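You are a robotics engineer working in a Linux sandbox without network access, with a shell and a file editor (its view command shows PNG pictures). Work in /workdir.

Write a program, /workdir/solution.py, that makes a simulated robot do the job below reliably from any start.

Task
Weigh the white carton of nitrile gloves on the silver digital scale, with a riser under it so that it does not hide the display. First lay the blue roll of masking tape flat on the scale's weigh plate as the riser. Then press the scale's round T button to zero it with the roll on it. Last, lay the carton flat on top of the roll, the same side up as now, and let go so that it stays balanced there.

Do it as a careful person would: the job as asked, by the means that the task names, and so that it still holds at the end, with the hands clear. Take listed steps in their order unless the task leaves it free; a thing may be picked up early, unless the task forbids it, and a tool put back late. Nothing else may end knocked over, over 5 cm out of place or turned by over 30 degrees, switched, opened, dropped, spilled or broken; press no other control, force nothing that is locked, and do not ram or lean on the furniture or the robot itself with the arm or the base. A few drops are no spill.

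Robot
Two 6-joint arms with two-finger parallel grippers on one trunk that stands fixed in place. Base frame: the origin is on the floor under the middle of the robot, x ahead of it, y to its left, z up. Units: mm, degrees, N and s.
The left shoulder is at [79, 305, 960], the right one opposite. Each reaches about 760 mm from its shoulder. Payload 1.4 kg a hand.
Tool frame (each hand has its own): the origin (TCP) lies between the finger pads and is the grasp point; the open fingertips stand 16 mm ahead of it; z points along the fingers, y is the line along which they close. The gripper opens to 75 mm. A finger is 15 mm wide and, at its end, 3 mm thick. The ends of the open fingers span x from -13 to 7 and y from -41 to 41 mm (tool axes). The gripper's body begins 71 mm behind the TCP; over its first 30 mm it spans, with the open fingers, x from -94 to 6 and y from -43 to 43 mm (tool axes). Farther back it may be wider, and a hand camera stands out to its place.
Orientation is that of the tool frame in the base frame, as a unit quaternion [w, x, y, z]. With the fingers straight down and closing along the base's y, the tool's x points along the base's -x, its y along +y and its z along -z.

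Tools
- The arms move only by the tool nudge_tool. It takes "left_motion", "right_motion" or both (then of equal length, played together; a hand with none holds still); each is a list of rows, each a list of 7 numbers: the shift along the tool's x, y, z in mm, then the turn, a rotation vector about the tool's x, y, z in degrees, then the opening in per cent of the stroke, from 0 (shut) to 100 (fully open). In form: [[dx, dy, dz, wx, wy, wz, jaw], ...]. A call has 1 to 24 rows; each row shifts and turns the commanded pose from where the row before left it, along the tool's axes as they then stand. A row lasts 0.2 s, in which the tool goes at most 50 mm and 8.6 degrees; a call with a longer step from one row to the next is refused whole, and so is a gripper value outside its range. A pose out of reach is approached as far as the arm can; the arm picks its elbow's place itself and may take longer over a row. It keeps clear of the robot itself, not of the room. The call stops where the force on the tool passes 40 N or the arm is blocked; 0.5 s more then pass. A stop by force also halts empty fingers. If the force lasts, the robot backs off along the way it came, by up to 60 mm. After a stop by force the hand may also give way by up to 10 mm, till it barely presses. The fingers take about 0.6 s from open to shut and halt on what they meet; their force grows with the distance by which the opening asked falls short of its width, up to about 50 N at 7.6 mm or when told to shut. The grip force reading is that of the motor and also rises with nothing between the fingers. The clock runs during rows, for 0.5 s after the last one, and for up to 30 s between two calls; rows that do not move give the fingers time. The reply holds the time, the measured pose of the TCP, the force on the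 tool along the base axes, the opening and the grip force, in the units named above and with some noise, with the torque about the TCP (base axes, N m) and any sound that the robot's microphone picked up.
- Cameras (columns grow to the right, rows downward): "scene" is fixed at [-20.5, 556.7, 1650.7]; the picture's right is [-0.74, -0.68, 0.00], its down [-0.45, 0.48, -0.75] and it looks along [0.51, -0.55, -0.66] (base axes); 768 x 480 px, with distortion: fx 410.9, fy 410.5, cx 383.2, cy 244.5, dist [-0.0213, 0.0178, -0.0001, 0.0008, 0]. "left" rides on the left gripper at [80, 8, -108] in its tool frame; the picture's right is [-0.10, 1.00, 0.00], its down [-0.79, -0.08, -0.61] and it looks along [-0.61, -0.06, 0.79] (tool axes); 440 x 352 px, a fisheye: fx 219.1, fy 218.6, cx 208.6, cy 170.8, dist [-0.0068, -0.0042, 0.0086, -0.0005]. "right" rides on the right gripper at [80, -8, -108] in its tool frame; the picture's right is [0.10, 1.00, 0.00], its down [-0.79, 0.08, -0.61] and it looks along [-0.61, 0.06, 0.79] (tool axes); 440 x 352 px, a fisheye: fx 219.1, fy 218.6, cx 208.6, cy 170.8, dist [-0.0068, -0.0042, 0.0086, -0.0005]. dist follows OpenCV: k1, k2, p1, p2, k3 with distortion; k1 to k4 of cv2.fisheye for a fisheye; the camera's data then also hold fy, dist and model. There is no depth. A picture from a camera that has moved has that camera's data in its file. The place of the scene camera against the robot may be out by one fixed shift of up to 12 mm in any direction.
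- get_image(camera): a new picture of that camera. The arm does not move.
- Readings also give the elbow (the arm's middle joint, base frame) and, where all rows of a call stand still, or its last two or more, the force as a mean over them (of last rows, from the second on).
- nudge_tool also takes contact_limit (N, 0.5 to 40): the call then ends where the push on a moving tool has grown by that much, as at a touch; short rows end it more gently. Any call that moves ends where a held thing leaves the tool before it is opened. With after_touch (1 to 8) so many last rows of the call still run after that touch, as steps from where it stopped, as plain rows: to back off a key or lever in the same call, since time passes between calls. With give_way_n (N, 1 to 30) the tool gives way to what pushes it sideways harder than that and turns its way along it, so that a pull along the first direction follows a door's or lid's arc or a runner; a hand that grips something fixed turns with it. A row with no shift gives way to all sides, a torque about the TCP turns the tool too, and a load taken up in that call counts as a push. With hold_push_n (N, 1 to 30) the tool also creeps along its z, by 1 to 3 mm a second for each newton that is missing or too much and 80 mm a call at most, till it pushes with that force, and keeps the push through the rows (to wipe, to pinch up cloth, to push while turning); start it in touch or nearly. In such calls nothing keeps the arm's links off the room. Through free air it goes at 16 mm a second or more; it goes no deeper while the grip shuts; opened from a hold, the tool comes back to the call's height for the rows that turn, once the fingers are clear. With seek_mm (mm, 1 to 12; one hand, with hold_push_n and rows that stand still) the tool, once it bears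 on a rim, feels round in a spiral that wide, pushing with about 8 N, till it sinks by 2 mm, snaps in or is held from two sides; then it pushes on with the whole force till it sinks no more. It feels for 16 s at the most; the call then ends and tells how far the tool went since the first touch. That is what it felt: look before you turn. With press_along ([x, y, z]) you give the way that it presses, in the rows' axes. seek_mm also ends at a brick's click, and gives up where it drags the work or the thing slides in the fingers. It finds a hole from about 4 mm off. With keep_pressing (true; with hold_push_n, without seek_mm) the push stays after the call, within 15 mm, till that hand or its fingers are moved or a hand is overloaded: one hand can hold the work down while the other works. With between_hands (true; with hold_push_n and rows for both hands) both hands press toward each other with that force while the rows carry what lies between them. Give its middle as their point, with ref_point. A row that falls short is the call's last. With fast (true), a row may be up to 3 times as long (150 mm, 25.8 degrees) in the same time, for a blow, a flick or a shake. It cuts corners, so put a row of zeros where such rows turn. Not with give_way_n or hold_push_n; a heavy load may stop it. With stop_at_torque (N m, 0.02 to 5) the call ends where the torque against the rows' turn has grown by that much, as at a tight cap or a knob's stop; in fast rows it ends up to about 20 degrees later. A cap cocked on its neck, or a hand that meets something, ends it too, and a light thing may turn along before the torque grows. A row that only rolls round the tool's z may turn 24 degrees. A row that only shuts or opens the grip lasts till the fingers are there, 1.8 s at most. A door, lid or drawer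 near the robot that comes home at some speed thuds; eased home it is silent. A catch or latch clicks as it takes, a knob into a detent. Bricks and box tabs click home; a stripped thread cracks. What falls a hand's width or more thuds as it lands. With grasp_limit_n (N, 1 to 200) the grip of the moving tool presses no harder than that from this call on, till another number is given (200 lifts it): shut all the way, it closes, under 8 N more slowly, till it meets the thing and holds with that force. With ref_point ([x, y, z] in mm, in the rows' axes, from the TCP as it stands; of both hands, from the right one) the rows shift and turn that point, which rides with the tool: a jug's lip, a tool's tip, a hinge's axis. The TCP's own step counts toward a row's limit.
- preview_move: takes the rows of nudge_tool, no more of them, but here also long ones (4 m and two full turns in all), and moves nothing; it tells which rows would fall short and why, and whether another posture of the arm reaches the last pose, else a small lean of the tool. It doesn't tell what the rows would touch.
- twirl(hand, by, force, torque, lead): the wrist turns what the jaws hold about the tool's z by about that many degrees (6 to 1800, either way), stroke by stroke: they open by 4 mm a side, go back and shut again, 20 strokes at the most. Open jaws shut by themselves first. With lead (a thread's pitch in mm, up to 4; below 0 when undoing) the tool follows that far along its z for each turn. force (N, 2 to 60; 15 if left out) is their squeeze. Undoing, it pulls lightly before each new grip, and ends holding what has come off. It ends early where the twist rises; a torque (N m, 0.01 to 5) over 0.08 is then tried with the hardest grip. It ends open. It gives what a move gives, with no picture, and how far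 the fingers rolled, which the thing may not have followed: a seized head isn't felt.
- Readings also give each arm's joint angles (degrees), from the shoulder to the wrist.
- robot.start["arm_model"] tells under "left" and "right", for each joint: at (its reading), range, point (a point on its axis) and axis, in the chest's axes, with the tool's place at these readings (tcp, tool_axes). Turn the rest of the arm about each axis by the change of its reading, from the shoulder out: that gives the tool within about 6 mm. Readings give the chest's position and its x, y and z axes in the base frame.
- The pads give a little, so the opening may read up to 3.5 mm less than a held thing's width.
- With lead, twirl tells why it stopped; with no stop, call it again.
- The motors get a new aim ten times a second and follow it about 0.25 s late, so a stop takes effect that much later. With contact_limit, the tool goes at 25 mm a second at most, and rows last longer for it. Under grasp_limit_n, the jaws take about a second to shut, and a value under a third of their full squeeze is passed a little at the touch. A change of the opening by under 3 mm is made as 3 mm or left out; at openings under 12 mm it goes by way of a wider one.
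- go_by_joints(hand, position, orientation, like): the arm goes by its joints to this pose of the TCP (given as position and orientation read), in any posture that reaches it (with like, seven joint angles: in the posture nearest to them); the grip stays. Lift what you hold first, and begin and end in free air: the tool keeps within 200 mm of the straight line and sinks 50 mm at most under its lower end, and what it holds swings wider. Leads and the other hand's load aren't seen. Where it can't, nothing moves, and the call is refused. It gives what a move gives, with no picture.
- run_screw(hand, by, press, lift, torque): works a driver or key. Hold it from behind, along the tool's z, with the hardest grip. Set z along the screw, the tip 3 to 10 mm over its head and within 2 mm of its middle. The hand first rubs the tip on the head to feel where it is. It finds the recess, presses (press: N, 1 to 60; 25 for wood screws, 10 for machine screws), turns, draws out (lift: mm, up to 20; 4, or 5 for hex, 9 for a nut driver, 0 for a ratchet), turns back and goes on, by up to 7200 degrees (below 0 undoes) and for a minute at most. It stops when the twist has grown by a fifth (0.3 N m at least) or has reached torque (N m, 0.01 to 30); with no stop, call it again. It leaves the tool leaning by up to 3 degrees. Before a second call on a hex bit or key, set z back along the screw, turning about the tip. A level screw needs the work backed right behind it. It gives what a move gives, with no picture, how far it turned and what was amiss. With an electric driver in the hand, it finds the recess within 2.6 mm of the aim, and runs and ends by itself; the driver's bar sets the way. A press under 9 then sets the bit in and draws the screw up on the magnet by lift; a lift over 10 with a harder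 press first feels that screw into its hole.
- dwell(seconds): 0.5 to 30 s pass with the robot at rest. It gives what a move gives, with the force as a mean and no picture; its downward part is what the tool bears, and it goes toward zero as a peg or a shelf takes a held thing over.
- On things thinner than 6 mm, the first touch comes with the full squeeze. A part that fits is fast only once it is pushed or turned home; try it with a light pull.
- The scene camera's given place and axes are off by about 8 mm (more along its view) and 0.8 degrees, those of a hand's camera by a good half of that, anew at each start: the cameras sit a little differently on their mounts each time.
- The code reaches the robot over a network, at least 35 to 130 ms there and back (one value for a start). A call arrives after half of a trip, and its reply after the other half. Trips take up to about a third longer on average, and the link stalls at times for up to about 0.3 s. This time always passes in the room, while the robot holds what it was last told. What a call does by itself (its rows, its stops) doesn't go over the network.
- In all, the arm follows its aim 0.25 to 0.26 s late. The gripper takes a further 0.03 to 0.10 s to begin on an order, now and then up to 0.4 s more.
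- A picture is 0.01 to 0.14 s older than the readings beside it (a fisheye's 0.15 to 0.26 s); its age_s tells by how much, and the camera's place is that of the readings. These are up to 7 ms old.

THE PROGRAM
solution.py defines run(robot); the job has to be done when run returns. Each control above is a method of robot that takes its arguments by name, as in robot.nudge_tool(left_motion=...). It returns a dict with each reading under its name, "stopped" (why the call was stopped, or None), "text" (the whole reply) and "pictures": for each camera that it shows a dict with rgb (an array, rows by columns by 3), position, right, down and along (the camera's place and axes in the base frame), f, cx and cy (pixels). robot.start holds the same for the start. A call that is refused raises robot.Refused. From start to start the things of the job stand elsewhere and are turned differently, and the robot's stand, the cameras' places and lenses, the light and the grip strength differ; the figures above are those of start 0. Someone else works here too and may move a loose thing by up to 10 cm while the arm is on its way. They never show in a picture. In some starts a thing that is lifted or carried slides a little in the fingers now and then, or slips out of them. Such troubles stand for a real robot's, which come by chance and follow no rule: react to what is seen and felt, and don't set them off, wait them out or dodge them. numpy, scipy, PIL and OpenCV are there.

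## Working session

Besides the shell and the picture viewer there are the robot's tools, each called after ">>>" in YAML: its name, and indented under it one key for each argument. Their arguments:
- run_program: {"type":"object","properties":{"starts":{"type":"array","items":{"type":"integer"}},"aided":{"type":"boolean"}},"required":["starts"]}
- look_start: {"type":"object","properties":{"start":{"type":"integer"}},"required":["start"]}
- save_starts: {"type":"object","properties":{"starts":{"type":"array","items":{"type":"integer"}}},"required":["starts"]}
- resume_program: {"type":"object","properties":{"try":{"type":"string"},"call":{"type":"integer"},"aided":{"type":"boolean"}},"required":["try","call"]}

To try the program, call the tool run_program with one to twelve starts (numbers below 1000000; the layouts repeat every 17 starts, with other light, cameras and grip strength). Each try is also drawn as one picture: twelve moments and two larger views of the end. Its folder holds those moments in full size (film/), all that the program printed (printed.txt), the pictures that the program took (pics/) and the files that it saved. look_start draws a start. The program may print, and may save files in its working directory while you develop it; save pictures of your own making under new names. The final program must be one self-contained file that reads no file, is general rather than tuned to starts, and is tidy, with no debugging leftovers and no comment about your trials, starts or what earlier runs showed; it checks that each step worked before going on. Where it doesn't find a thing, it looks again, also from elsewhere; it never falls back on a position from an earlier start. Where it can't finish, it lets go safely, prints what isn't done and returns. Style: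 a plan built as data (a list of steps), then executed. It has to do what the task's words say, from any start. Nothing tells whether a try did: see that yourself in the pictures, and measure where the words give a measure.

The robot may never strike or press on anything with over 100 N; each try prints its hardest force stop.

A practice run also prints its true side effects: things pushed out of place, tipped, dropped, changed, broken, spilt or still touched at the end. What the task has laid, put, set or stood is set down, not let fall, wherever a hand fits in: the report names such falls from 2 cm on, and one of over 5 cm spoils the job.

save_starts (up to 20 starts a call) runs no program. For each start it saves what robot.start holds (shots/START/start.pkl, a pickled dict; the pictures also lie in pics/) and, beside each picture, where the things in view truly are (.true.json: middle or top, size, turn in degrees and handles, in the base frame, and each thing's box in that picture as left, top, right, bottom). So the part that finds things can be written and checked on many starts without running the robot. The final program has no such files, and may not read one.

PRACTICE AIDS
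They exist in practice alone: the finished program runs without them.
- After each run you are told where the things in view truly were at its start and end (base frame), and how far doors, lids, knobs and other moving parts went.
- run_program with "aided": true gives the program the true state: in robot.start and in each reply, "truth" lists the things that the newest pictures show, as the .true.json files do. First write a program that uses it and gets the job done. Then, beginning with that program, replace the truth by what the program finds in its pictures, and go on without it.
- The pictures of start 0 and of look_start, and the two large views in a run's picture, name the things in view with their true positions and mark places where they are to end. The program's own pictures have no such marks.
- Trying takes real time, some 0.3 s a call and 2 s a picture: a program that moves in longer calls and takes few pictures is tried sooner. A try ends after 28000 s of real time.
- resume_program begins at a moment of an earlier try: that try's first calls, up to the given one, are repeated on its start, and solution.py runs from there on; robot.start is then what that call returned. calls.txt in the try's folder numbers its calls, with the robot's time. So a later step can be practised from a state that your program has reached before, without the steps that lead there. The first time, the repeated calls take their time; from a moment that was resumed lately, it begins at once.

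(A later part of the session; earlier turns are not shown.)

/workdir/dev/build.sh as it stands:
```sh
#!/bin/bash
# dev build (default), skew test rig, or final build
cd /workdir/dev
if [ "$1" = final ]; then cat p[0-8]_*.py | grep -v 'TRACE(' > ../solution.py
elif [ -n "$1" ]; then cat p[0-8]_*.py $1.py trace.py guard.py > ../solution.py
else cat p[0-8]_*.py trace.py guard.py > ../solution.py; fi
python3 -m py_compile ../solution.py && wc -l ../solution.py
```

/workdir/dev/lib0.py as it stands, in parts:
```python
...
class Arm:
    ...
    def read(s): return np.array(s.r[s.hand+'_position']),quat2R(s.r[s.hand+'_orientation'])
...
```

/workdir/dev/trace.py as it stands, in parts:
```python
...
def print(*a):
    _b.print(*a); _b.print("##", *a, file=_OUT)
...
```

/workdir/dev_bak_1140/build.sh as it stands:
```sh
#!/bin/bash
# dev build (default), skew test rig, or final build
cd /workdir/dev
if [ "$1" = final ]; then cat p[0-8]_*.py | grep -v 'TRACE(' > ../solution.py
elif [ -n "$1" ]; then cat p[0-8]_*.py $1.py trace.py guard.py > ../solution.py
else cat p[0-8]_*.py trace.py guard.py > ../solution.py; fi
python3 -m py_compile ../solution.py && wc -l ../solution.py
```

View /workdir/runs/031_start184/film.png

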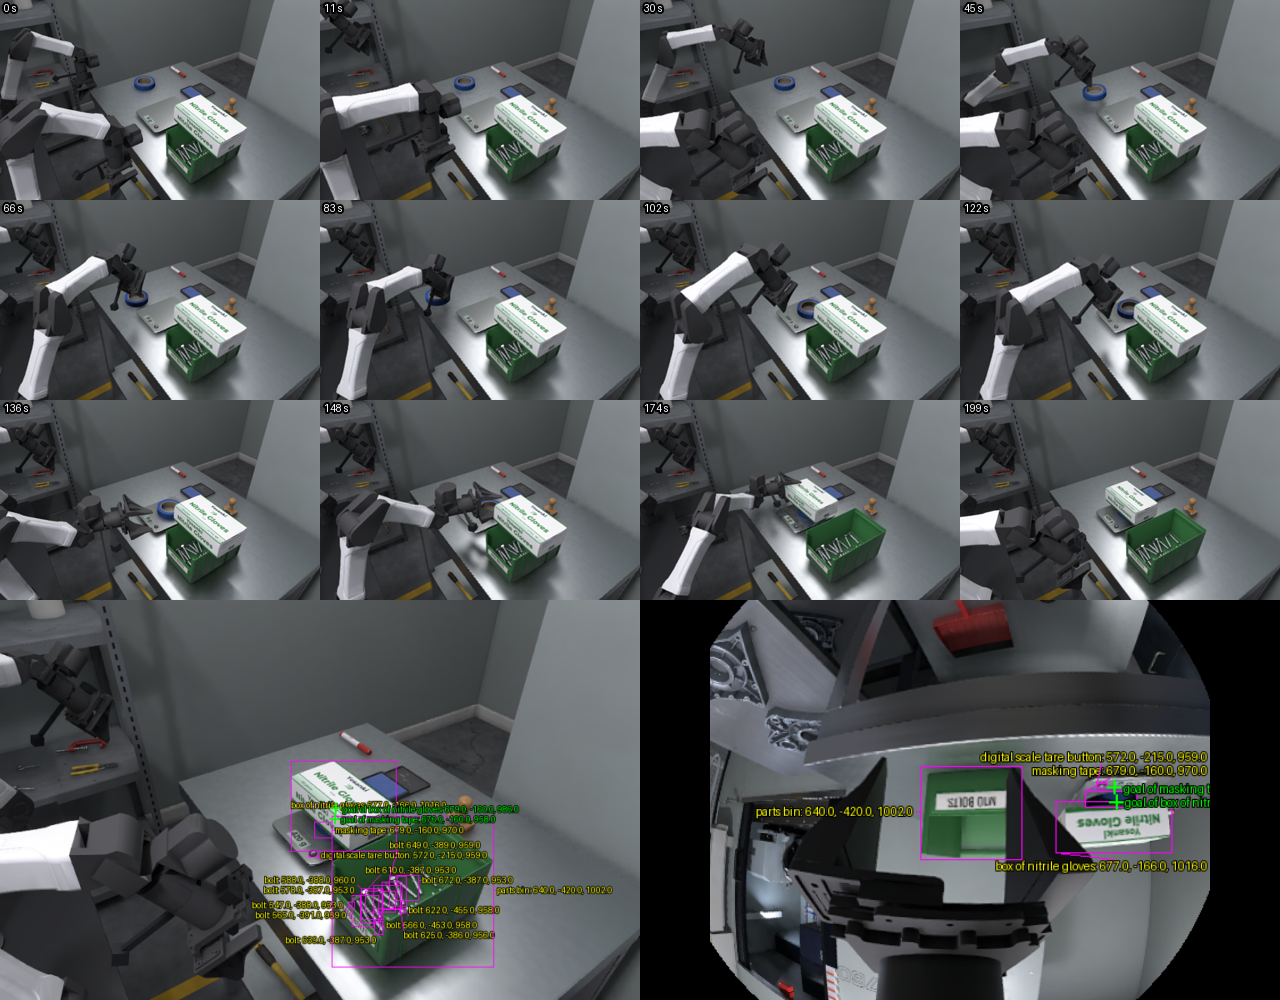

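```bash
cd /workdir/dev; cp -r /workdir/dev /workdir/dev_bak_1235; ./build.sh final; grep -c TRACE ../solution.py; timeout 250 python3 mock.py 1 | tail -2; cp ../solution.py ../solution_final_a.py
```

```text
1776 ../solution.py
0
Not done: lay the roll on the weigh plate; zero the scale with its T button; lay the carton on the roll; take the hands clear.
MOCK done 1 484 calls 51.4s
```

>>> run_program:
  starts: [200,201,202,203,204,205,206,207,208,209,210,211]

```text
start 200: the program ran to its end; ended at 156 s after 108 calls; force stops 0; side effects: none; picture: runs/032_start200/film.png
truly, at the start (base frame, mm): masking tape middle [595.0, 299.0, 952.0], turned -57.0 degrees; digital scale pan top [610.0, 90.0, 958.0], turned -90.0 degrees; digital scale tare button middle [506.0, 35.0, 959.0], slid to -0.0 (shut 0.0, open 2.0); box of nitrile gloves middle [690.0, -170.0, 1098.0], turned -90.0 degrees; bolt middle [629.0, -203.0, 953.0], turned 95.0 degrees; bolt middle [637.0, -199.0, 961.0], turned 78.0 degrees; digital scale middle [592.0, 90.0, 949.0], turned -90.0 degrees; raw timing cover middle [328.0, -684.0, 735.0], turned -93.0 degrees; parts bin middle [690.0, -170.0, 1002.0], turned -90.0 degrees
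truly, at the end (base frame, mm): masking tape middle [609.0, 88.0, 970.0], turned -77.0 degrees; digital scale pan top [610.0, 90.0, 958.0], turned -90.0 degrees; digital scale tare button middle [506.0, 35.0, 959.0], slid to -0.0 (shut 0.0, open 2.0); box of nitrile gloves middle [610.0, 88.0, 1016.0], turned -89.0 degrees; bolt middle [629.0, -203.0, 953.0], turned 95.0 degrees; bolt middle [637.0, -199.0, 961.0], turned 78.0 degrees; raw timing cover middle [328.0, -684.0, 735.0], turned -93.0 degrees; digital scale middle [592.0, 90.0, 949.0], turned -90.0 degrees
truly, parts that move: digital scale tare button slides from 0 (shut) to 2 (open) mm: -0 at the start, -0 to 1 on the way, -0 at the end
Done: the carton lies on the roll on the zeroed scale.

start 201: the program ran to its end; ended at 251 s after 172 calls; force stops 0; side effects: none; picture: runs/032_start201/film.png
truly, at the start (base frame, mm): masking tape middle [711.0, 111.0, 952.0], turned -38.0 degrees; digital scale pan top [676.0, -160.0, 958.0], turned -90.0 degrees; digital scale tare button middle [572.0, -215.0, 959.0], slid to -0.0 (shut 0.0, open 2.0); box of nitrile gloves middle [640.0, -420.0, 1098.0], turned -90.0 degrees; bolt middle [547.0, -388.0, 953.0], turned -109.0 degrees; bolt middle [566.0, -391.0, 960.0], turned -96.0 degrees; bolt middle [578.0, -387.0, 953.0], turned -94.0 degrees; bolt middle [552.0, -453.0, 953.0], turned 75.0 degrees; bolt middle [588.0, -388.0, 960.0], turned -97.0 degrees; bolt middle [566.0, -453.0, 958.0], turned 82.0 degrees; bolt middle [610.0, -387.0, 953.0], turned -70.0 degrees; bolt middle [579.0, -453.0, 953.0], turned 95.0 degrees; bolt middle [587.0, -449.0, 961.0], turned 78.0 degrees; bolt middle [625.0, -386.0, 956.0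], turned -89.0 degrees; bolt middle [612.0, -452.0, 953.0], turned 66.0 degrees; bolt middle [622.0, -455.0, 958.0], turned 86.0 degrees
truly, at the end (base frame, mm): masking tape middle [671.0, -164.0, 970.0], turned -93.0 degrees; digital scale pan top [676.0, -160.0, 958.0], turned -90.0 degrees; digital scale tare button middle [572.0, -215.0, 959.0], slid to -0.0 (shut 0.0, open 2.0); box of nitrile gloves middle [670.0, -168.0, 1016.0], turned -89.0 degrees; bolt middle [547.0, -388.0, 953.0], turned -109.0 degrees; bolt middle [552.0, -453.0, 953.0], turned 75.0 degrees; bolt middle [565.0, -391.0, 959.0], turned -96.0 degrees; bolt middle [566.0, -453.0, 958.0], turned 82.0 degrees; bolt middle [578.0, -387.0, 953.0], turned -95.0 degrees; bolt middle [588.0, -389.0, 960.0], turned -97.0 degrees; bolt middle [579.0, -453.0, 953.0], turned 95.0 degrees; bolt middle [587.0, -449.0, 961.0], turned 78.0 degrees; bolt middle [610.0, -387.0, 953.0], turned -70.0 degrees; bolt middle [612.0, -452.0, 953.0], turned 66.0 degrees; bolt middle [625.0, -387.0, 956.0], turned -89.0 degrees; bolt middle [622.0, -455.0, 958.0], turned 86.0 degrees
truly, parts that move: digital scale tare button slides from 0 (shut) to 2 (open) mm: -0 at the start, -0 to 0.4 on the way, -0 at the end
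While trying to lay the roll on the weigh plate: the right hand cannot reach the roll.
This has not worked yet: lay the roll on the weigh plate.
Done: the carton lies on the roll on the zeroed scale.

start 202: the program ran to its end; ended at 158 s after 112 calls; force stops 0; side effects: none; picture: runs/032_start202/film.png
truly, at the start (base frame, mm): masking tape middle [506.0, 216.0, 952.0], turned -128.0 degrees; digital scale pan top [551.0, -10.0, 958.0], turned -90.0 degrees; digital scale tare button middle [447.0, -65.0, 959.0], slid to -0.0 (shut 0.0, open 2.0); box of nitrile gloves middle [640.0, -270.0, 1098.0], turned -90.0 degrees; bolt middle [552.0, -303.0, 953.0], turned 75.0 degrees; bolt middle [547.0, -238.0, 953.0], turned -109.0 degrees; bolt middle [566.0, -303.0, 958.0], turned 82.0 degrees; bolt middle [566.0, -241.0, 960.0], turned -96.0 degrees; bolt middle [579.0, -303.0, 953.0], turned 95.0 degrees; bolt middle [578.0, -237.0, 953.0], turned -94.0 degrees; bolt middle [587.0, -299.0, 961.0], turned 78.0 degrees; bolt middle [588.0, -238.0, 960.0], turned -97.0 degrees; bolt middle [612.0, -302.0, 953.0], turned 66.0 degrees; bolt middle [610.0, -237.0, 953.0], turned -70.0 degrees; bolt middle [622.0, -305.0, 958.0], turned 86.0 degrees; bolt middle [625.0, -236.0, 956.0], turned -89.0 degrees
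truly, at the end (base frame, mm): masking tape middle [550.0, -14.0, 970.0], turned -140.0 degrees; digital scale pan top [551.0, -10.0, 958.0], turned -90.0 degrees; digital scale tare button middle [447.0, -65.0, 959.0], slid to -0.0 (shut 0.0, open 2.0); box of nitrile gloves middle [548.0, -10.0, 1016.0], turned -89.0 degrees; bolt middle [552.0, -303.0, 953.0], turned 75.0 degrees; bolt middle [566.0, -303.0, 958.0], turned 82.0 degrees; bolt middle [579.0, -303.0, 953.0], turned 95.0 degrees; bolt middle [547.0, -238.0, 953.0], turned -109.0 degrees; bolt middle [587.0, -299.0, 961.0], turned 78.0 degrees; bolt middle [565.0, -241.0, 959.0], turned -96.0 degrees; bolt middle [612.0, -302.0, 953.0], turned 66.0 degrees; bolt middle [578.0, -237.0, 953.0], turned -94.0 degrees; bolt middle [588.0, -238.0, 960.0], turned -97.0 degrees; bolt middle [622.0, -305.0, 958.0], turned 86.0 degrees; bolt middle [610.0, -237.0, 953.0], turned -70.0 degrees; bolt middle [642.0, -303.0, 953.0], turned 86.0 degrees
truly, parts that move: digital scale tare button slides from 0 (shut) to 2 (open) mm: -0 at the start, -0 to 1.6 on the way, -0 at the end
Done: the carton lies on the roll on the zeroed scale.

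start 203: the program ran to its end; ended at 199 s after 123 calls; force stops 0; side effects: none; picture: runs/032_start203/film.png
truly, at the start (base frame, mm): masking tape middle [573.0, 248.0, 952.0], turned -7.0 degrees; digital scale pan top [688.0, 42.0, 958.0], turned -90.0 degrees; digital scale tare button middle [584.0, -13.0, 959.0], slid to -0.0 (shut 0.0, open 2.0); box of nitrile gloves middle [690.0, -270.0, 1098.0], turned -90.0 degrees; bolt middle [629.0, -303.0, 953.0], turned 95.0 degrees; bolt middle [637.0, -299.0, 961.0], turned 78.0 degrees; parts bin middle [690.0, -270.0, 1002.0], turned -90.0 degrees
truly, at the end (base frame, mm): masking tape middle [690.0, 41.0, 970.0], turned -13.0 degrees; digital scale pan top [688.0, 42.0, 958.0], turned -90.0 degrees; digital scale tare button middle [584.0, -13.0, 959.0], slid to -0.0 (shut 0.0, open 2.0); box of nitrile gloves middle [700.0, 43.0, 1016.0], turned -96.0 degrees; bolt middle [629.0, -303.0, 953.0], turned 95.0 degrees; bolt middle [637.0, -299.0, 961.0], turned 78.0 degrees; bolt middle [692.0, -303.0, 953.0], turned 86.0 degrees; parts bin middle [690.0, -270.0, 1002.0], turned -90.0 degrees; bolt middle [706.0, -302.0, 953.0], turned 97.0 degrees; bolt middle [721.0, -302.0, 953.0], turned 107.0 degrees; bolt middle [699.0, -239.0, 959.0], turned -112.0 degrees
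truly, parts that move: digital scale tare button slides from 0 (shut) to 2 (open) mm: -0 at the start, -0 to 1 on the way, -0 at the end
Done: the carton lies on the roll on the zeroed scale.

start 204: the program ran to its end; ended at 186 s after 128 calls; force stops 0; side effects: none; picture: runs/032_start204/film.png
truly, at the start (base frame, mm): masking tape middle [620.0, 244.0, 952.0], turned 101.0 degrees; digital scale pan top [588.0, 70.0, 958.0], turned -90.0 degrees; digital scale tare button middle [484.0, 15.0, 959.0], slid to -0.0 (shut 0.0, open 2.0); box of nitrile gloves middle [590.0, -220.0, 1098.0], turned -90.0 degrees; bolt middle [516.0, -253.0, 958.0], turned 82.0 degrees; bolt middle [529.0, -253.0, 953.0], turned 95.0 degrees; bolt middle [537.0, -249.0, 961.0], turned 78.0 degrees; bolt middle [562.0, -252.0, 953.0], turned 66.0 degrees; bolt middle [572.0, -255.0, 958.0], turned 86.0 degrees; bolt middle [592.0, -253.0, 953.0], turned 86.0 degrees; bolt middle [606.0, -252.0, 953.0], turned 97.0 degrees; parts bin middle [590.0, -220.0, 1002.0], turned -90.0 degrees; raw timing cover middle [228.0, -734.0, 735.0], turned -93.0 degrees; digital scale middle [570.0, 70.0, 949.0], turned -90.0 degrees
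truly, at the end (base frame, mm): masking tape middle [587.0, 67.0, 970.0], turned 88.0 degrees; digital scale pan top [588.0, 70.0, 958.0], turned -90.0 degrees; digital scale tare button middle [484.0, 15.0, 959.0], slid to -0.0 (shut 0.0, open 2.0); box of nitrile gloves middle [584.0, 67.0, 1016.0], turned -89.0 degrees; bolt middle [516.0, -253.0, 958.0], turned 82.0 degrees; bolt middle [529.0, -253.0, 953.0], turned 95.0 degrees; bolt middle [537.0, -249.0, 961.0], turned 78.0 degrees; bolt middle [562.0, -252.0, 953.0], turned 66.0 degrees; bolt middle [572.0, -255.0, 958.0], turned 86.0 degrees; bolt middle [592.0, -253.0, 953.0], turned 86.0 degrees; bolt middle [606.0, -252.0, 953.0], turned 97.0 degrees; parts bin middle [590.0, -220.0, 1002.0], turned -90.0 degrees; bolt middle [621.0, -252.0, 953.0], turned 107.0 degrees; bolt middle [654.0, -253.0, 953.0], turned 79.0 degrees; bolt middle [678.0, -253.0, 953.0], turned 94.0 degrees; digital scale middle [570.0, 70.0, 949.0], turned -90.0 degrees
truly, parts that move: digital scale tare button slides from 0 (shut) to 2 (open) mm: -0 at the start, -0 to 2 on the way, -0 at the end
While trying to lay the roll on the weigh plate: the left arm was stopped (stopped in row 7 (left hand): the held thing left the tool; the commanded pose is now the measured one).
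This has not worked yet: lay the roll on the weigh plate.
Done: the carton lies on the roll on the zeroed scale.

start 205: the program ran to its end; ended at 150 s after 106 calls; force stops 0; side effects: none; picture: runs/032_start205/film.png
truly, at the start (base frame, mm): masking tape middle [487.0, 403.0, 952.0], turned -7.0 degrees; digital scale pan top [588.0, 123.0, 958.0], turned -90.0 degrees; digital scale tare button middle [484.0, 68.0, 959.0], slid to -0.0 (shut 0.0, open 2.0); box of nitrile gloves middle [590.0, -170.0, 1098.0], turned -90.0 degrees; bolt middle [502.0, -203.0, 953.0], turned 75.0 degrees; bolt middle [516.0, -203.0, 958.0], turned 82.0 degrees; bolt middle [529.0, -203.0, 953.0], turned 95.0 degrees; bolt middle [537.0, -199.0, 961.0], turned 78.0 degrees; bolt middle [562.0, -202.0, 953.0], turned 66.0 degrees; bolt middle [572.0, -205.0, 958.0], turned 86.0 degrees; bolt middle [592.0, -203.0, 953.0], turned 86.0 degrees; raw timing cover middle [228.0, -684.0, 735.0], turned -93.0 degrees; digital scale middle [570.0, 123.0, 949.0], turned -90.0 degrees; parts bin middle [590.0, -170.0, 1002.0], turned -90.0 degrees; chip brush middle [-20.0, -630.0, 759.0], turned -87.0 degrees
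truly, at the end (base frame, mm): masking tape middle [587.0, 122.0, 970.0], turned -35.0 degrees; digital scale pan top [588.0, 123.0, 958.0], turned -90.0 degrees; digital scale tare button middle [484.0, 68.0, 959.0], slid to -0.0 (shut 0.0, open 2.0); box of nitrile gloves middle [590.0, 122.0, 1016.0], turned -89.0 degrees; bolt middle [502.0, -203.0, 953.0], turned 75.0 degrees; bolt middle [516.0, -203.0, 958.0], turned 82.0 degrees; bolt middle [529.0, -203.0, 953.0], turned 95.0 degrees; bolt middle [537.0, -199.0, 961.0], turned 78.0 degrees; bolt middle [562.0, -202.0, 953.0], turned 66.0 degrees; bolt middle [572.0, -205.0, 958.0], turned 86.0 degrees; bolt middle [592.0, -203.0, 953.0], turned 86.0 degrees; bolt middle [606.0, -202.0, 953.0], turned 97.0 degrees; parts bin middle [590.0, -170.0, 1002.0], turned -90.0 degrees; bolt middle [621.0, -202.0, 953.0], turned 107.0 degrees; digital scale middle [570.0, 123.0, 949.0], turned -90.0 degrees; bolt middle [654.0, -203.0, 953.0], turned 79.0 degrees
truly, parts that move: digital scale tare button slides from 0 (shut) to 2 (open) mm: -0 at the start, -0 to 1.9 on the way, -0 at the end
Done: the carton lies on the roll on the zeroed scale.

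start 206: the program ran to its end; ended at 163 s after 107 calls; force stops 0; side effects: none; picture: runs/032_start206/film.png
truly, at the start (base frame, mm): masking tape middle [572.0, 141.0, 952.0], turned -157.0 degrees; digital scale pan top [588.0, -40.0, 958.0], turned -90.0 degrees; digital scale tare button middle [484.0, -95.0, 959.0], slid to -0.0 (shut 0.0, open 2.0); box of nitrile gloves middle [590.0, -270.0, 1098.0], turned -90.0 degrees; bolt middle [516.0, -303.0, 958.0], turned 82.0 degrees; bolt middle [529.0, -303.0, 953.0], turned 95.0 degrees; bolt middle [537.0, -299.0, 961.0], turned 78.0 degrees; bolt middle [572.0, -305.0, 958.0], turned 86.0 degrees; bolt middle [592.0, -303.0, 953.0], turned 86.0 degrees; bolt middle [606.0, -302.0, 953.0], turned 97.0 degrees; parts bin middle [590.0, -270.0, 1002.0], turned -90.0 degrees; digital scale middle [570.0, -40.0, 949.0], turned -90.0 degrees; raw timing cover middle [228.0, -784.0, 735.0], turned -93.0 degrees
truly, at the end (base frame, mm): masking tape middle [587.0, -40.0, 970.0], turned 167.0 degrees; digital scale pan top [588.0, -40.0, 958.0], turned -90.0 degrees; digital scale tare button middle [484.0, -95.0, 959.0], slid to -0.0 (shut 0.0, open 2.0); box of nitrile gloves middle [585.0, -43.0, 1016.0], turned -87.0 degrees; bolt middle [516.0, -303.0, 958.0], turned 82.0 degrees; bolt middle [529.0, -303.0, 953.0], turned 95.0 degrees; bolt middle [537.0, -299.0, 961.0], turned 78.0 degrees; bolt middle [572.0, -305.0, 958.0], turned 86.0 degrees; bolt middle [592.0, -303.0, 953.0], turned 86.0 degrees; parts bin middle [590.0, -270.0, 1002.0], turned -90.0 degrees; bolt middle [606.0, -302.0, 953.0], turned 97.0 degrees; bolt middle [621.0, -302.0, 953.0], turned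 107.0 degrees; bolt middle [654.0, -303.0, 953.0], turned 79.0 degrees; bolt middle [678.0, -303.0, 953.0], turned 94.0 degrees
truly, parts that move: digital scale tare button slides from 0 (shut) to 2 (open) mm: -0 at the start, -0 to 2 on the way, -0 at the end
Done: the carton lies on the roll on the zeroed scale.

start 207: the program ran to its end; ended at 142 s after 103 calls; force stops 0; side effects: none; picture: runs/032_start207/film.png
truly, at the start (base frame, mm): masking tape middle [506.0, 324.0, 952.0], turned -45.0 degrees; digital scale pan top [588.0, 131.0, 958.0], turned -90.0 degrees; digital scale tare button middle [484.0, 76.0, 959.0], slid to -0.0 (shut 0.0, open 2.0); box of nitrile gloves middle [590.0, -170.0, 1098.0], turned -90.0 degrees; bolt middle [516.0, -203.0, 958.0], turned 82.0 degrees; bolt middle [516.0, -141.0, 960.0], turned -96.0 degrees; bolt middle [528.0, -137.0, 953.0], turned -94.0 degrees; bolt middle [538.0, -138.0, 960.0], turned -97.0 degrees; bolt middle [560.0, -137.0, 953.0], turned -70.0 degrees; raw timing cover middle [228.0, -684.0, 735.0], turned -93.0 degrees; digital scale middle [570.0, 131.0, 949.0], turned -90.0 degrees; parts bin middle [590.0, -170.0, 1002.0], turned -90.0 degrees; bolt middle [575.0, -136.0, 956.0], turned -89.0 degrees; bolt middle [589.0, -137.0, 953.0], turned -105.0 degrees; bolt middle [599.0, -139.0, 959.0], turned -112.0 degrees; bolt middle [622.0, -137.0, 953.0], turned -86.0 degrees
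truly, at the end (base frame, mm): masking tape middle [590.0, 129.0, 970.0], turned -65.0 degrees; digital scale pan top [588.0, 131.0, 958.0], turned -90.0 degrees; digital scale tare button middle [484.0, 76.0, 959.0], slid to -0.0 (shut 0.0, open 2.0); box of nitrile gloves middle [589.0, 131.0, 1016.0], turned -90.0 degrees; bolt middle [515.0, -141.0, 959.0], turned -96.0 degrees; bolt middle [528.0, -137.0, 953.0], turned -94.0 degrees; bolt middle [538.0, -138.0, 960.0], turned -97.0 degrees; parts bin middle [590.0, -170.0, 1002.0], turned -90.0 degrees; bolt middle [560.0, -137.0, 953.0], turned -70.0 degrees; digital scale middle [570.0, 131.0, 949.0], turned -90.0 degrees; bolt middle [575.0, -136.0, 956.0], turned -89.0 degrees; bolt middle [589.0, -137.0, 953.0], turned -105.0 degrees; bolt middle [599.0, -139.0, 959.0], turned -112.0 degrees; bolt middle [622.0, -137.0, 953.0], turned -86.0 degrees; raw timing cover middle [228.0, -684.0, 735.0], turned -93.0 degrees; bolt middle [647.0, -138.0, 953.0], turned -110.0 degrees
truly, parts that move: digital scale tare button slides from 0 (shut) to 2 (open) mm: -0 at the start, -0 to 1.3 on the way, -0 at the end
Done: the carton lies on the roll on the zeroed scale.

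start 208: the program ran to its end; ended at 152 s after 103 calls; force stops 0; side effects: none; picture: runs/032_start208/film.png
truly, at the start (base frame, mm): masking tape middle [608.0, 220.0, 952.0], turned 80.0 degrees; digital scale pan top [538.0, -18.0, 958.0], turned -90.0 degrees; digital scale tare button middle [434.0, -73.0, 959.0], slid to -0.0 (shut 0.0, open 2.0); box of nitrile gloves middle [540.0, -320.0, 1098.0], turned -90.0 degrees; bolt middle [447.0, -288.0, 953.0], turned -109.0 degrees; bolt middle [466.0, -291.0, 960.0], turned -96.0 degrees; bolt middle [478.0, -287.0, 953.0], turned -94.0 degrees; bolt middle [488.0, -288.0, 960.0], turned -97.0 degrees; bolt middle [510.0, -287.0, 953.0], turned -70.0 degrees; parts bin middle [540.0, -320.0, 1002.0], turned -90.0 degrees; bolt middle [525.0, -286.0, 956.0], turned -89.0 degrees; bolt middle [539.0, -287.0, 953.0], turned -105.0 degrees; digital scale middle [520.0, -18.0, 949.0], turned -90.0 degrees
truly, at the end (base frame, mm): masking tape middle [538.0, -18.0, 970.0], turned 56.0 degrees; digital scale pan top [538.0, -18.0, 958.0], turned -90.0 degrees; digital scale tare button middle [434.0, -73.0, 959.0], slid to -0.0 (shut 0.0, open 2.0); box of nitrile gloves middle [537.0, -17.0, 1016.0], turned -90.0 degrees; bolt middle [452.0, -353.0, 953.0], turned 75.0 degrees; bolt middle [447.0, -288.0, 953.0], turned -109.0 degrees; bolt middle [465.0, -291.0, 959.0], turned -96.0 degrees; bolt middle [478.0, -287.0, 953.0], turned -95.0 degrees; bolt middle [488.0, -289.0, 960.0], turned -97.0 degrees; bolt middle [510.0, -287.0, 953.0], turned -70.0 degrees; parts bin middle [540.0, -320.0, 1002.0], turned -90.0 degrees; bolt middle [525.0, -287.0, 956.0], turned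 -89.0 degrees; bolt middle [538.0, -287.0, 953.0], turned -104.0 degrees; bolt middle [549.0, -289.0, 959.0], turned -111.0 degrees; bolt middle [572.0, -287.0, 953.0], turned -86.0 degrees; bolt middle [597.0, -288.0, 953.0], turned -110.0 degrees
truly, parts that move: digital scale tare button slides from 0 (shut) to 2 (open) mm: -0 at the start, -0 to 1.4 on the way, -0 at the end
Done: the carton lies on the roll on the zeroed scale.

start 209: the program ran to its end; ended at 205 s after 154 calls; force stops 0; side effects: none; picture: runs/032_start209/film.png
truly, at the start (base frame, mm): masking tape middle [493.0, 200.0, 952.0], turned 26.0 degrees; digital scale pan top [515.0, -10.0, 958.0], turned -90.0 degrees; digital scale tare button middle [411.0, -65.0, 959.0], slid to -0.0 (shut 0.0, open 2.0); box of nitrile gloves middle [590.0, -270.0, 1098.0], turned -90.0 degrees; bolt middle [502.0, -303.0, 953.0], turned 75.0 degrees; bolt middle [497.0, -238.0, 953.0], turned -109.0 degrees; bolt middle [516.0, -241.0, 960.0], turned -96.0 degrees; bolt middle [528.0, -237.0, 953.0], turned -94.0 degrees; bolt middle [538.0, -238.0, 960.0], turned -97.0 degrees; bolt middle [560.0, -237.0, 953.0], turned -70.0 degrees; bolt middle [575.0, -236.0, 956.0], turned -89.0 degrees; parts bin middle [590.0, -270.0, 1002.0], turned -90.0 degrees; bolt middle [589.0, -237.0, 953.0], turned -105.0 degrees; bolt middle [599.0, -239.0, 959.0], turned -112.0 degrees; digital scale middle [497.0, -10.0, 949.0], turned -90.0 degrees; raw timing cover middle [228.0, -784.0, 735.0], turned -93.0 degrees
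truly, at the end (base frame, mm): masking tape middle [519.0, -7.0, 970.0], turned 16.0 degrees; digital scale pan top [515.0, -10.0, 958.0], turned -90.0 degrees; digital scale tare button middle [411.0, -65.0, 959.0], slid to -0.0 (shut 0.0, open 2.0); box of nitrile gloves middle [518.0, -6.0, 1016.0], turned -89.0 degrees; bolt middle [502.0, -303.0, 953.0], turned 75.0 degrees; bolt middle [497.0, -238.0, 953.0], turned -109.0 degrees; bolt middle [515.0, -241.0, 959.0], turned -96.0 degrees; bolt middle [528.0, -237.0, 953.0], turned -94.0 degrees; bolt middle [538.0, -238.0, 960.0], turned -97.0 degrees; bolt middle [560.0, -237.0, 953.0], turned -70.0 degrees; parts bin middle [590.0, -270.0, 1002.0], turned -90.0 degrees; bolt middle [575.0, -236.0, 956.0], turned -89.0 degrees; bolt middle [589.0, -237.0, 953.0], turned -105.0 degrees; bolt middle [599.0, -239.0, 959.0], turned -112.0 degrees; bolt middle [622.0, -237.0, 953.0], turned -86.0 degrees; bolt middle [647.0, -238.0, 953.0], turned -110.0 degrees
truly, parts that move: digital scale tare button slides from 0 (shut) to 2 (open) mm: -0 at the start, -0 to 2 on the way, -0 at the end
While trying to zero the scale with its T button: the roll has shifted.
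This has not worked yet: zero the scale with its T button.
Done: the carton lies on the roll on the zeroed scale.

start 210: the program ran to its end; ended at 163 s after 109 calls; force stops 0; side effects: none; picture: runs/032_start210/film.png
truly, at the start (base frame, mm): masking tape middle [618.0, 379.0, 952.0], turned -141.0 degrees; digital scale pan top [599.0, 90.0, 958.0], turned -90.0 degrees; digital scale tare button middle [495.0, 35.0, 959.0], slid to -0.0 (shut 0.0, open 2.0); box of nitrile gloves middle [690.0, -170.0, 1098.0], turned -90.0 degrees; bolt middle [616.0, -203.0, 958.0], turned 82.0 degrees; bolt middle [629.0, -203.0, 953.0], turned 95.0 degrees; digital scale middle [581.0, 90.0, 949.0], turned -90.0 degrees; bolt middle [637.0, -199.0, 961.0], turned 78.0 degrees; bolt middle [662.0, -202.0, 953.0], turned 66.0 degrees; bolt middle [672.0, -205.0, 958.0], turned 86.0 degrees; bolt middle [692.0, -203.0, 953.0], turned 86.0 degrees; bolt middle [706.0, -202.0, 953.0], turned 97.0 degrees; raw timing cover middle [328.0, -684.0, 735.0], turned -93.0 degrees; parts bin middle [690.0, -170.0, 1002.0], turned -90.0 degrees; chip brush middle [80.0, -630.0, 759.0], turned -87.0 degrees
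truly, at the end (base frame, mm): masking tape middle [595.0, 94.0, 970.0], turned -132.0 degrees; digital scale pan top [599.0, 90.0, 958.0], turned -90.0 degrees; digital scale tare button middle [495.0, 35.0, 959.0], slid to -0.0 (shut 0.0, open 2.0); box of nitrile gloves middle [592.0, 93.0, 1016.0], turned -84.0 degrees; bolt middle [616.0, -203.0, 958.0], turned 82.0 degrees; bolt middle [629.0, -203.0, 953.0], turned 95.0 degrees; bolt middle [637.0, -199.0, 961.0], turned 78.0 degrees; bolt middle [662.0, -202.0, 953.0], turned 66.0 degrees; raw timing cover middle [328.0, -684.0, 735.0], turned -93.0 degrees; bolt middle [672.0, -205.0, 958.0], turned 86.0 degrees; chip brush middle [80.0, -630.0, 759.0], turned -87.0 degrees; digital scale middle [581.0, 90.0, 949.0], turned -90.0 degrees; bolt middle [692.0, -203.0, 953.0], turned 86.0 degrees
truly, parts that move: digital scale tare button slides from 0 (shut) to 2 (open) mm: -0 at the start, -0 to 1.9 on the way, -0 at the end
Done: the carton lies on the roll on the zeroed scale.

start 211: the program ran to its end; ended at 186 s after 129 calls; force stops 0; side effects: none; picture: runs/032_start211/film.png
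truly, at the start (base frame, mm): masking tape middle [590.0, 191.0, 952.0], turned 9.0 degrees; digital scale pan top [526.0, -10.0, 958.0], turned -90.0 degrees; digital scale tare button middle [422.0, -65.0, 959.0], slid to -0.0 (shut 0.0, open 2.0); box of nitrile gloves middle [590.0, -270.0, 1098.0], turned -90.0 degrees; bolt middle [516.0, -303.0, 958.0], turned 82.0 degrees; bolt middle [529.0, -303.0, 953.0], turned 95.0 degrees; bolt middle [537.0, -299.0, 961.0], turned 78.0 degrees; bolt middle [562.0, -302.0, 953.0], turned 66.0 degrees; bolt middle [572.0, -305.0, 958.0], turned 86.0 degrees; bolt middle [592.0, -303.0, 953.0], turned 86.0 degrees; parts bin middle [590.0, -270.0, 1002.0], turned -90.0 degrees; digital scale middle [508.0, -10.0, 949.0], turned -90.0 degrees
truly, at the end (base frame, mm): masking tape middle [523.0, -6.0, 970.0], turned -8.0 degrees; digital scale pan top [526.0, -10.0, 958.0], turned -90.0 degrees; digital scale tare button middle [422.0, -65.0, 959.0], slid to -0.0 (shut 0.0, open 2.0); box of nitrile gloves middle [523.0, -4.0, 1016.0], turned -90.0 degrees; bolt middle [516.0, -303.0, 958.0], turned 82.0 degrees; bolt middle [529.0, -303.0, 953.0], turned 95.0 degrees; bolt middle [537.0, -299.0, 961.0], turned 78.0 degrees; bolt middle [562.0, -302.0, 953.0], turned 66.0 degrees; bolt middle [572.0, -305.0, 958.0], turned 86.0 degrees; bolt middle [592.0, -303.0, 953.0], turned 86.0 degrees; parts bin middle [590.0, -270.0, 1002.0], turned -90.0 degrees; bolt middle [606.0, -302.0, 953.0], turned 97.0 degrees; bolt middle [621.0, -302.0, 953.0], turned 107.0 degrees; bolt middle [654.0, -303.0, 953.0], turned 79.0 degrees; bolt middle [678.0, -303.0, 953.0], turned 94.0 degrees; digital scale middle [508.0,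 -10.0, 949.0], turned -90.0 degrees
truly, parts that move: digital scale tare button slides from 0 (shut) to 2 (open) mm: -0 at the start, -0 to 2 on the way, -0 at the end
While trying to lay the roll on the weigh plate: the left arm was stopped (stopped in row 6 (left hand): the held thing left the tool; the commanded pose is now the measured one).
This has not worked yet: lay the roll on the weigh plate.
Done: the carton lies on the roll on the zeroed scale.
```

```bash
cd /workdir/runs; ls 032_start201/film 032_start201/pics | tr '\n' ' ' | cut -c1-1500; python3 -c "
from PIL import Image
import glob
for f in sorted(glob.glob('032_start201/film/*'))[-4:]:
    try: print(f, Image.open(f).size)
    except Exception as e: print(f, open(f).read()[:600])
"
```

```text
032_start201/film: 00_0s.png 01_13s.png 02_36s.png 03_53s.png 04_70s.png 05_91s.png 06_114s.png 07_134s.png 08_161s.png 09_190s.png 10_216s.png 11_251s.png  032_start201/pics: 000_left.json 000_left.png 000_right.json 000_right.png 000_scene.json 000_scene.png 001_scene.json 001_scene.png 005_left.json 005_left.png 009_right.json 009_right.png 013_left.json 013_left.png 015_left.json 015_left.png 021_left.json 021_left.png 024_left.json 024_left.png 030_left.json 030_left.png 036_left.json 036_left.png 039_left.json 039_left.png 043_left.json 043_left.png 047_left.json 047_left.png 065_right.json 065_right.png 067_right.json 067_right.png 071_right.json 071_right.png 080_left.json 080_left.png 082_left.json 082_left.png 083_scene.json 083_scene.png 085_left.json 085_left.png 088_left.json 088_left.png 091_left.json 091_left.png 099_right.json 099_right.png 102_right.json 102_right.png 104_right.json 104_right.png 107_right.json 107_right.png 110_right.json 110_right.png 113_right.json 113_right.png 115_right.json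 115_right.png 127_right.json 127_right.png 131_right.json 131_right.png 134_right.json 134_right.png 137_right.json 137_right.png 144_right.json 144_right.png 146_right.json 146_right.png 147_scene.json 147_scene.png 152_scene.json 152_scene.png 153_right.json 153_right.png 155_scene.json 155_scene.png 156_right.json 156_right.png 160_right.json 160_right.png 162_right.json 162_right.png 165_right.json 165_right.png 167_right.json 167_right.png 169_right.json 169_rig
032_start201/film/08_161s.png (640, 400)
032_start201/film/09_190s.png (640, 400)
032_start201/film/10_216s.png (640, 400)
032_start201/film/11_251s.png (640, 400)
```

```bash
cd /workdir/dev; cat > ends.py <<'E'
import sys,glob,cv2,numpy as np
ims=[]
for d in sorted(glob.glob(f'/workdir/runs/{sys.argv[1]}_*')):
    im=cv2.imread(sorted(glob.glob(d+'/film/*.png'))[-1])
    c=cv2.resize(im[110:310,200:480],None,fx=1.6,fy=1.6,interpolation=cv2.INTER_CUBIC)
    cv2.putText(c,d.split('start')[-1],(5,20),0,.7,(0,255,255),2);ims.append(c)
ims+=[0*ims[0]]*(-len(ims)%4)
cv2.imwrite('/tmp/ends.png',np.vstack([np.hstack(ims[i:i+4]) for i in range(0,len(ims),4)]))
E
python3 ends.py 032
```

```text
(no output)
```

View /tmp/ends.png

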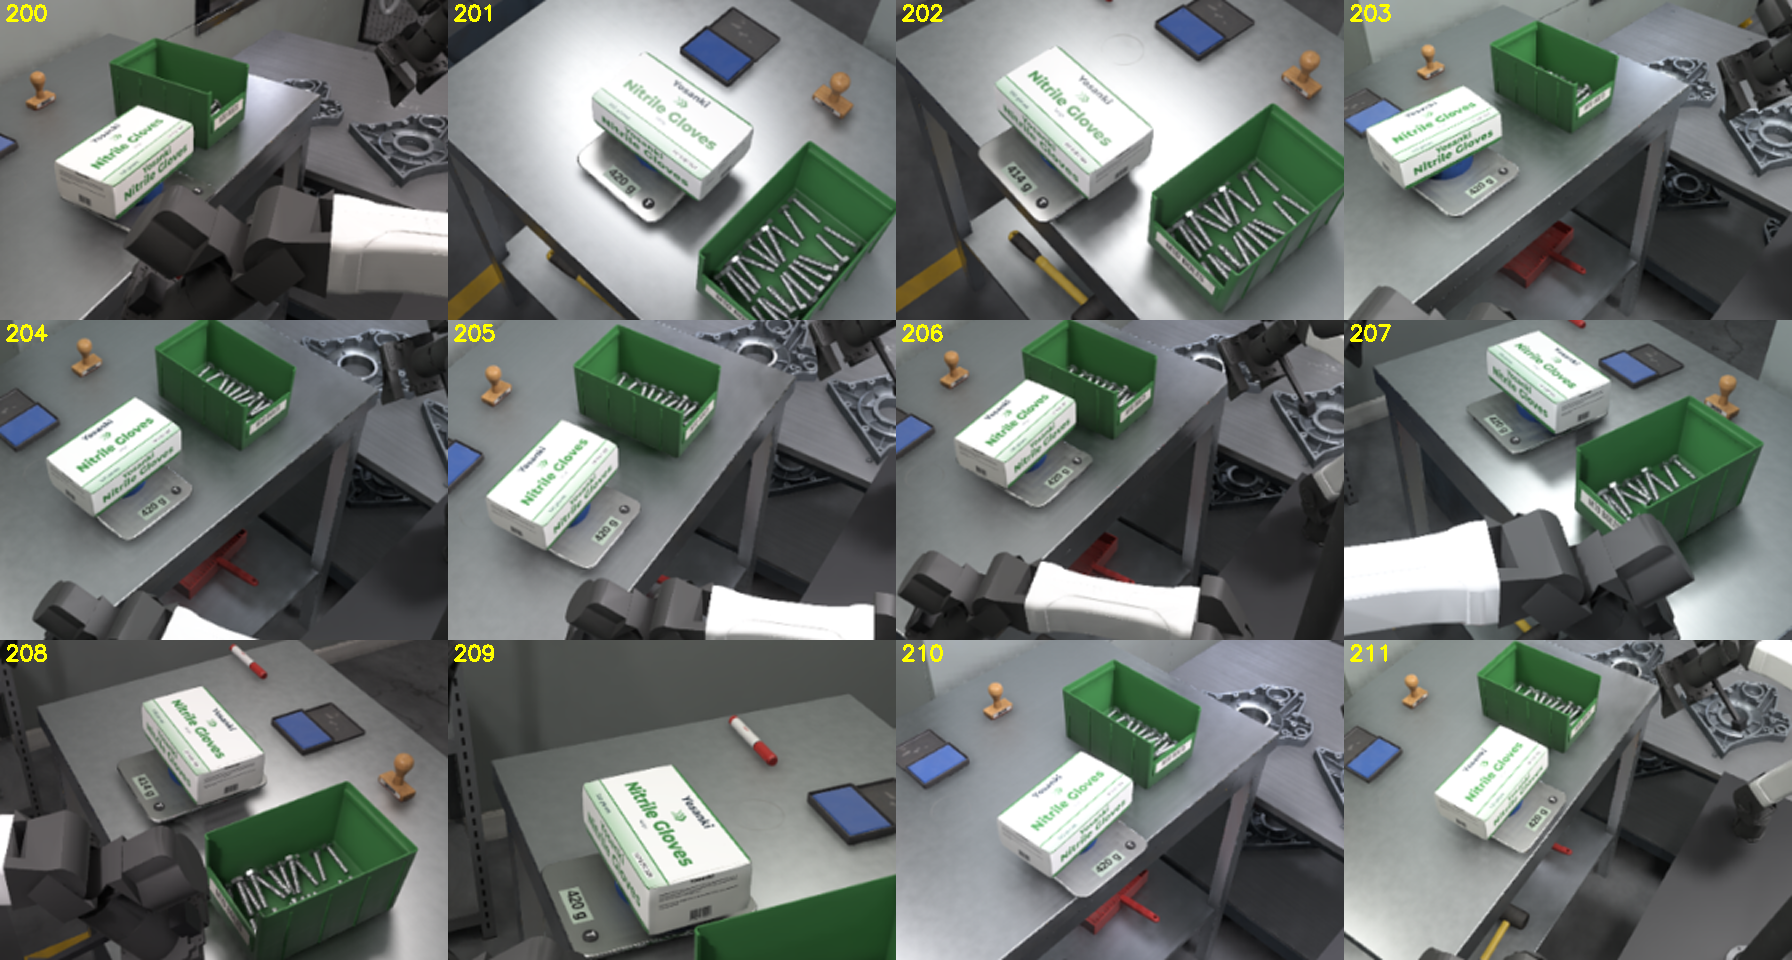

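```bash
cd /workdir/runs; for s in 202 208; do echo == $s; grep -n -i 'click' 032_start$s/calls.txt | cut -c1-300; ls 032_start$s/pics/*.png | xargs -n1 basename | tr '\n' ' '; echo; done; head -5 032_start202/calls.txt | cut -c1-300; sed -n '50,75p' 032_start202/calls.txt | cut -c1-200
```

```text
== 202
000_left.png 000_right.png 000_scene.png 001_scene.png 005_left.png 009_right.png 013_left.png 016_left.png 020_left.png 023_left.png 029_left.png 031_left.png 035_left.png 038_left.png 040_left.png 050_left.png 054_left.png 057_left.png 062_left.png 069_left.png 072_left.png 073_scene.png 078_scene.png 079_left.png 083_scene.png 084_left.png 086_scene.png 087_left.png 092_left.png 094_left.png 096_left.png 099_left.png 101_left.png 107_left.png 113_left.png 120_left.png 131_left.png 
== 208
000_left.png 000_right.png 000_scene.png 001_scene.png 004_left.png 006_right.png 010_left.png 013_left.png 017_left.png 020_left.png 022_left.png 025_left.png 028_left.png 031_left.png 033_left.png 043_left.png 047_left.png 051_left.png 054_left.png 061_left.png 064_left.png 065_scene.png 072_scene.png 073_left.png 075_scene.png 076_left.png 081_left.png 083_left.png 086_left.png 088_left.png 090_left.png 096_left.png 103_left.png 110_left.png 121_left.png 
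1 0.1 s get_image
2 6.0 s nudge_tool
3 9.2 s nudge_tool
4 9.2 s get_image
5 11.2 s nudge_tool
50 69.5 s get_image
51 71.2 s nudge_tool
52 73.8 s nudge_tool
53 74.7 s nudge_tool
54 76.5 s nudge_tool
55 78.0 s nudge_tool
56 78.1 s get_image
57 80.6 s nudge_tool
58 80.7 s get_image
59 81.3 s get_image
60 84.7 s nudge_tool
61 88.9 s nudge_tool
62 92.1 s nudge_tool
63 92.1 s get_image
64 94.0 s get_image
65 96.3 s nudge_tool
66 97.7 s nudge_tool
67 97.8 s get_image
68 99.6 s get_image
69 101.7 s nudge_tool
70 101.7 s get_image
71 103.9 s get_image
72 105.4 s nudge_tool
73 107.0 s nudge_tool
74 108.1 s nudge_tool
75 108.2 s get_image
```

```bash
cd /workdir/runs; python3 - <<'E'
import cv2,numpy as np
rows=[]
for s,ids in ((202,(50,54,57,62,69,72)),(208,(43,47,51,54,61,64))):
    r=[]
    for i in ids:
        im=cv2.imread(f'032_start{s}/pics/{i:03d}_left.png')[::-1,::-1]
        h,w=im.shape[:2]
        c=cv2.resize(im[int(.27*h):int(.8*h),int(.25*w):int(.8*w)],None,fx=2.4,fy=2.4,interpolation=cv2.INTER_CUBIC)
        cv2.putText(c,f'{s} {i}',(5,20),0,.7,(0,255,255),2);r.append(c)
    rows+=[np.hstack(r[:3]),np.hstack(r[3:])]
cv2.imwrite('/tmp/d.png',np.vstack(rows))
E
```

```text
(no output)
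```

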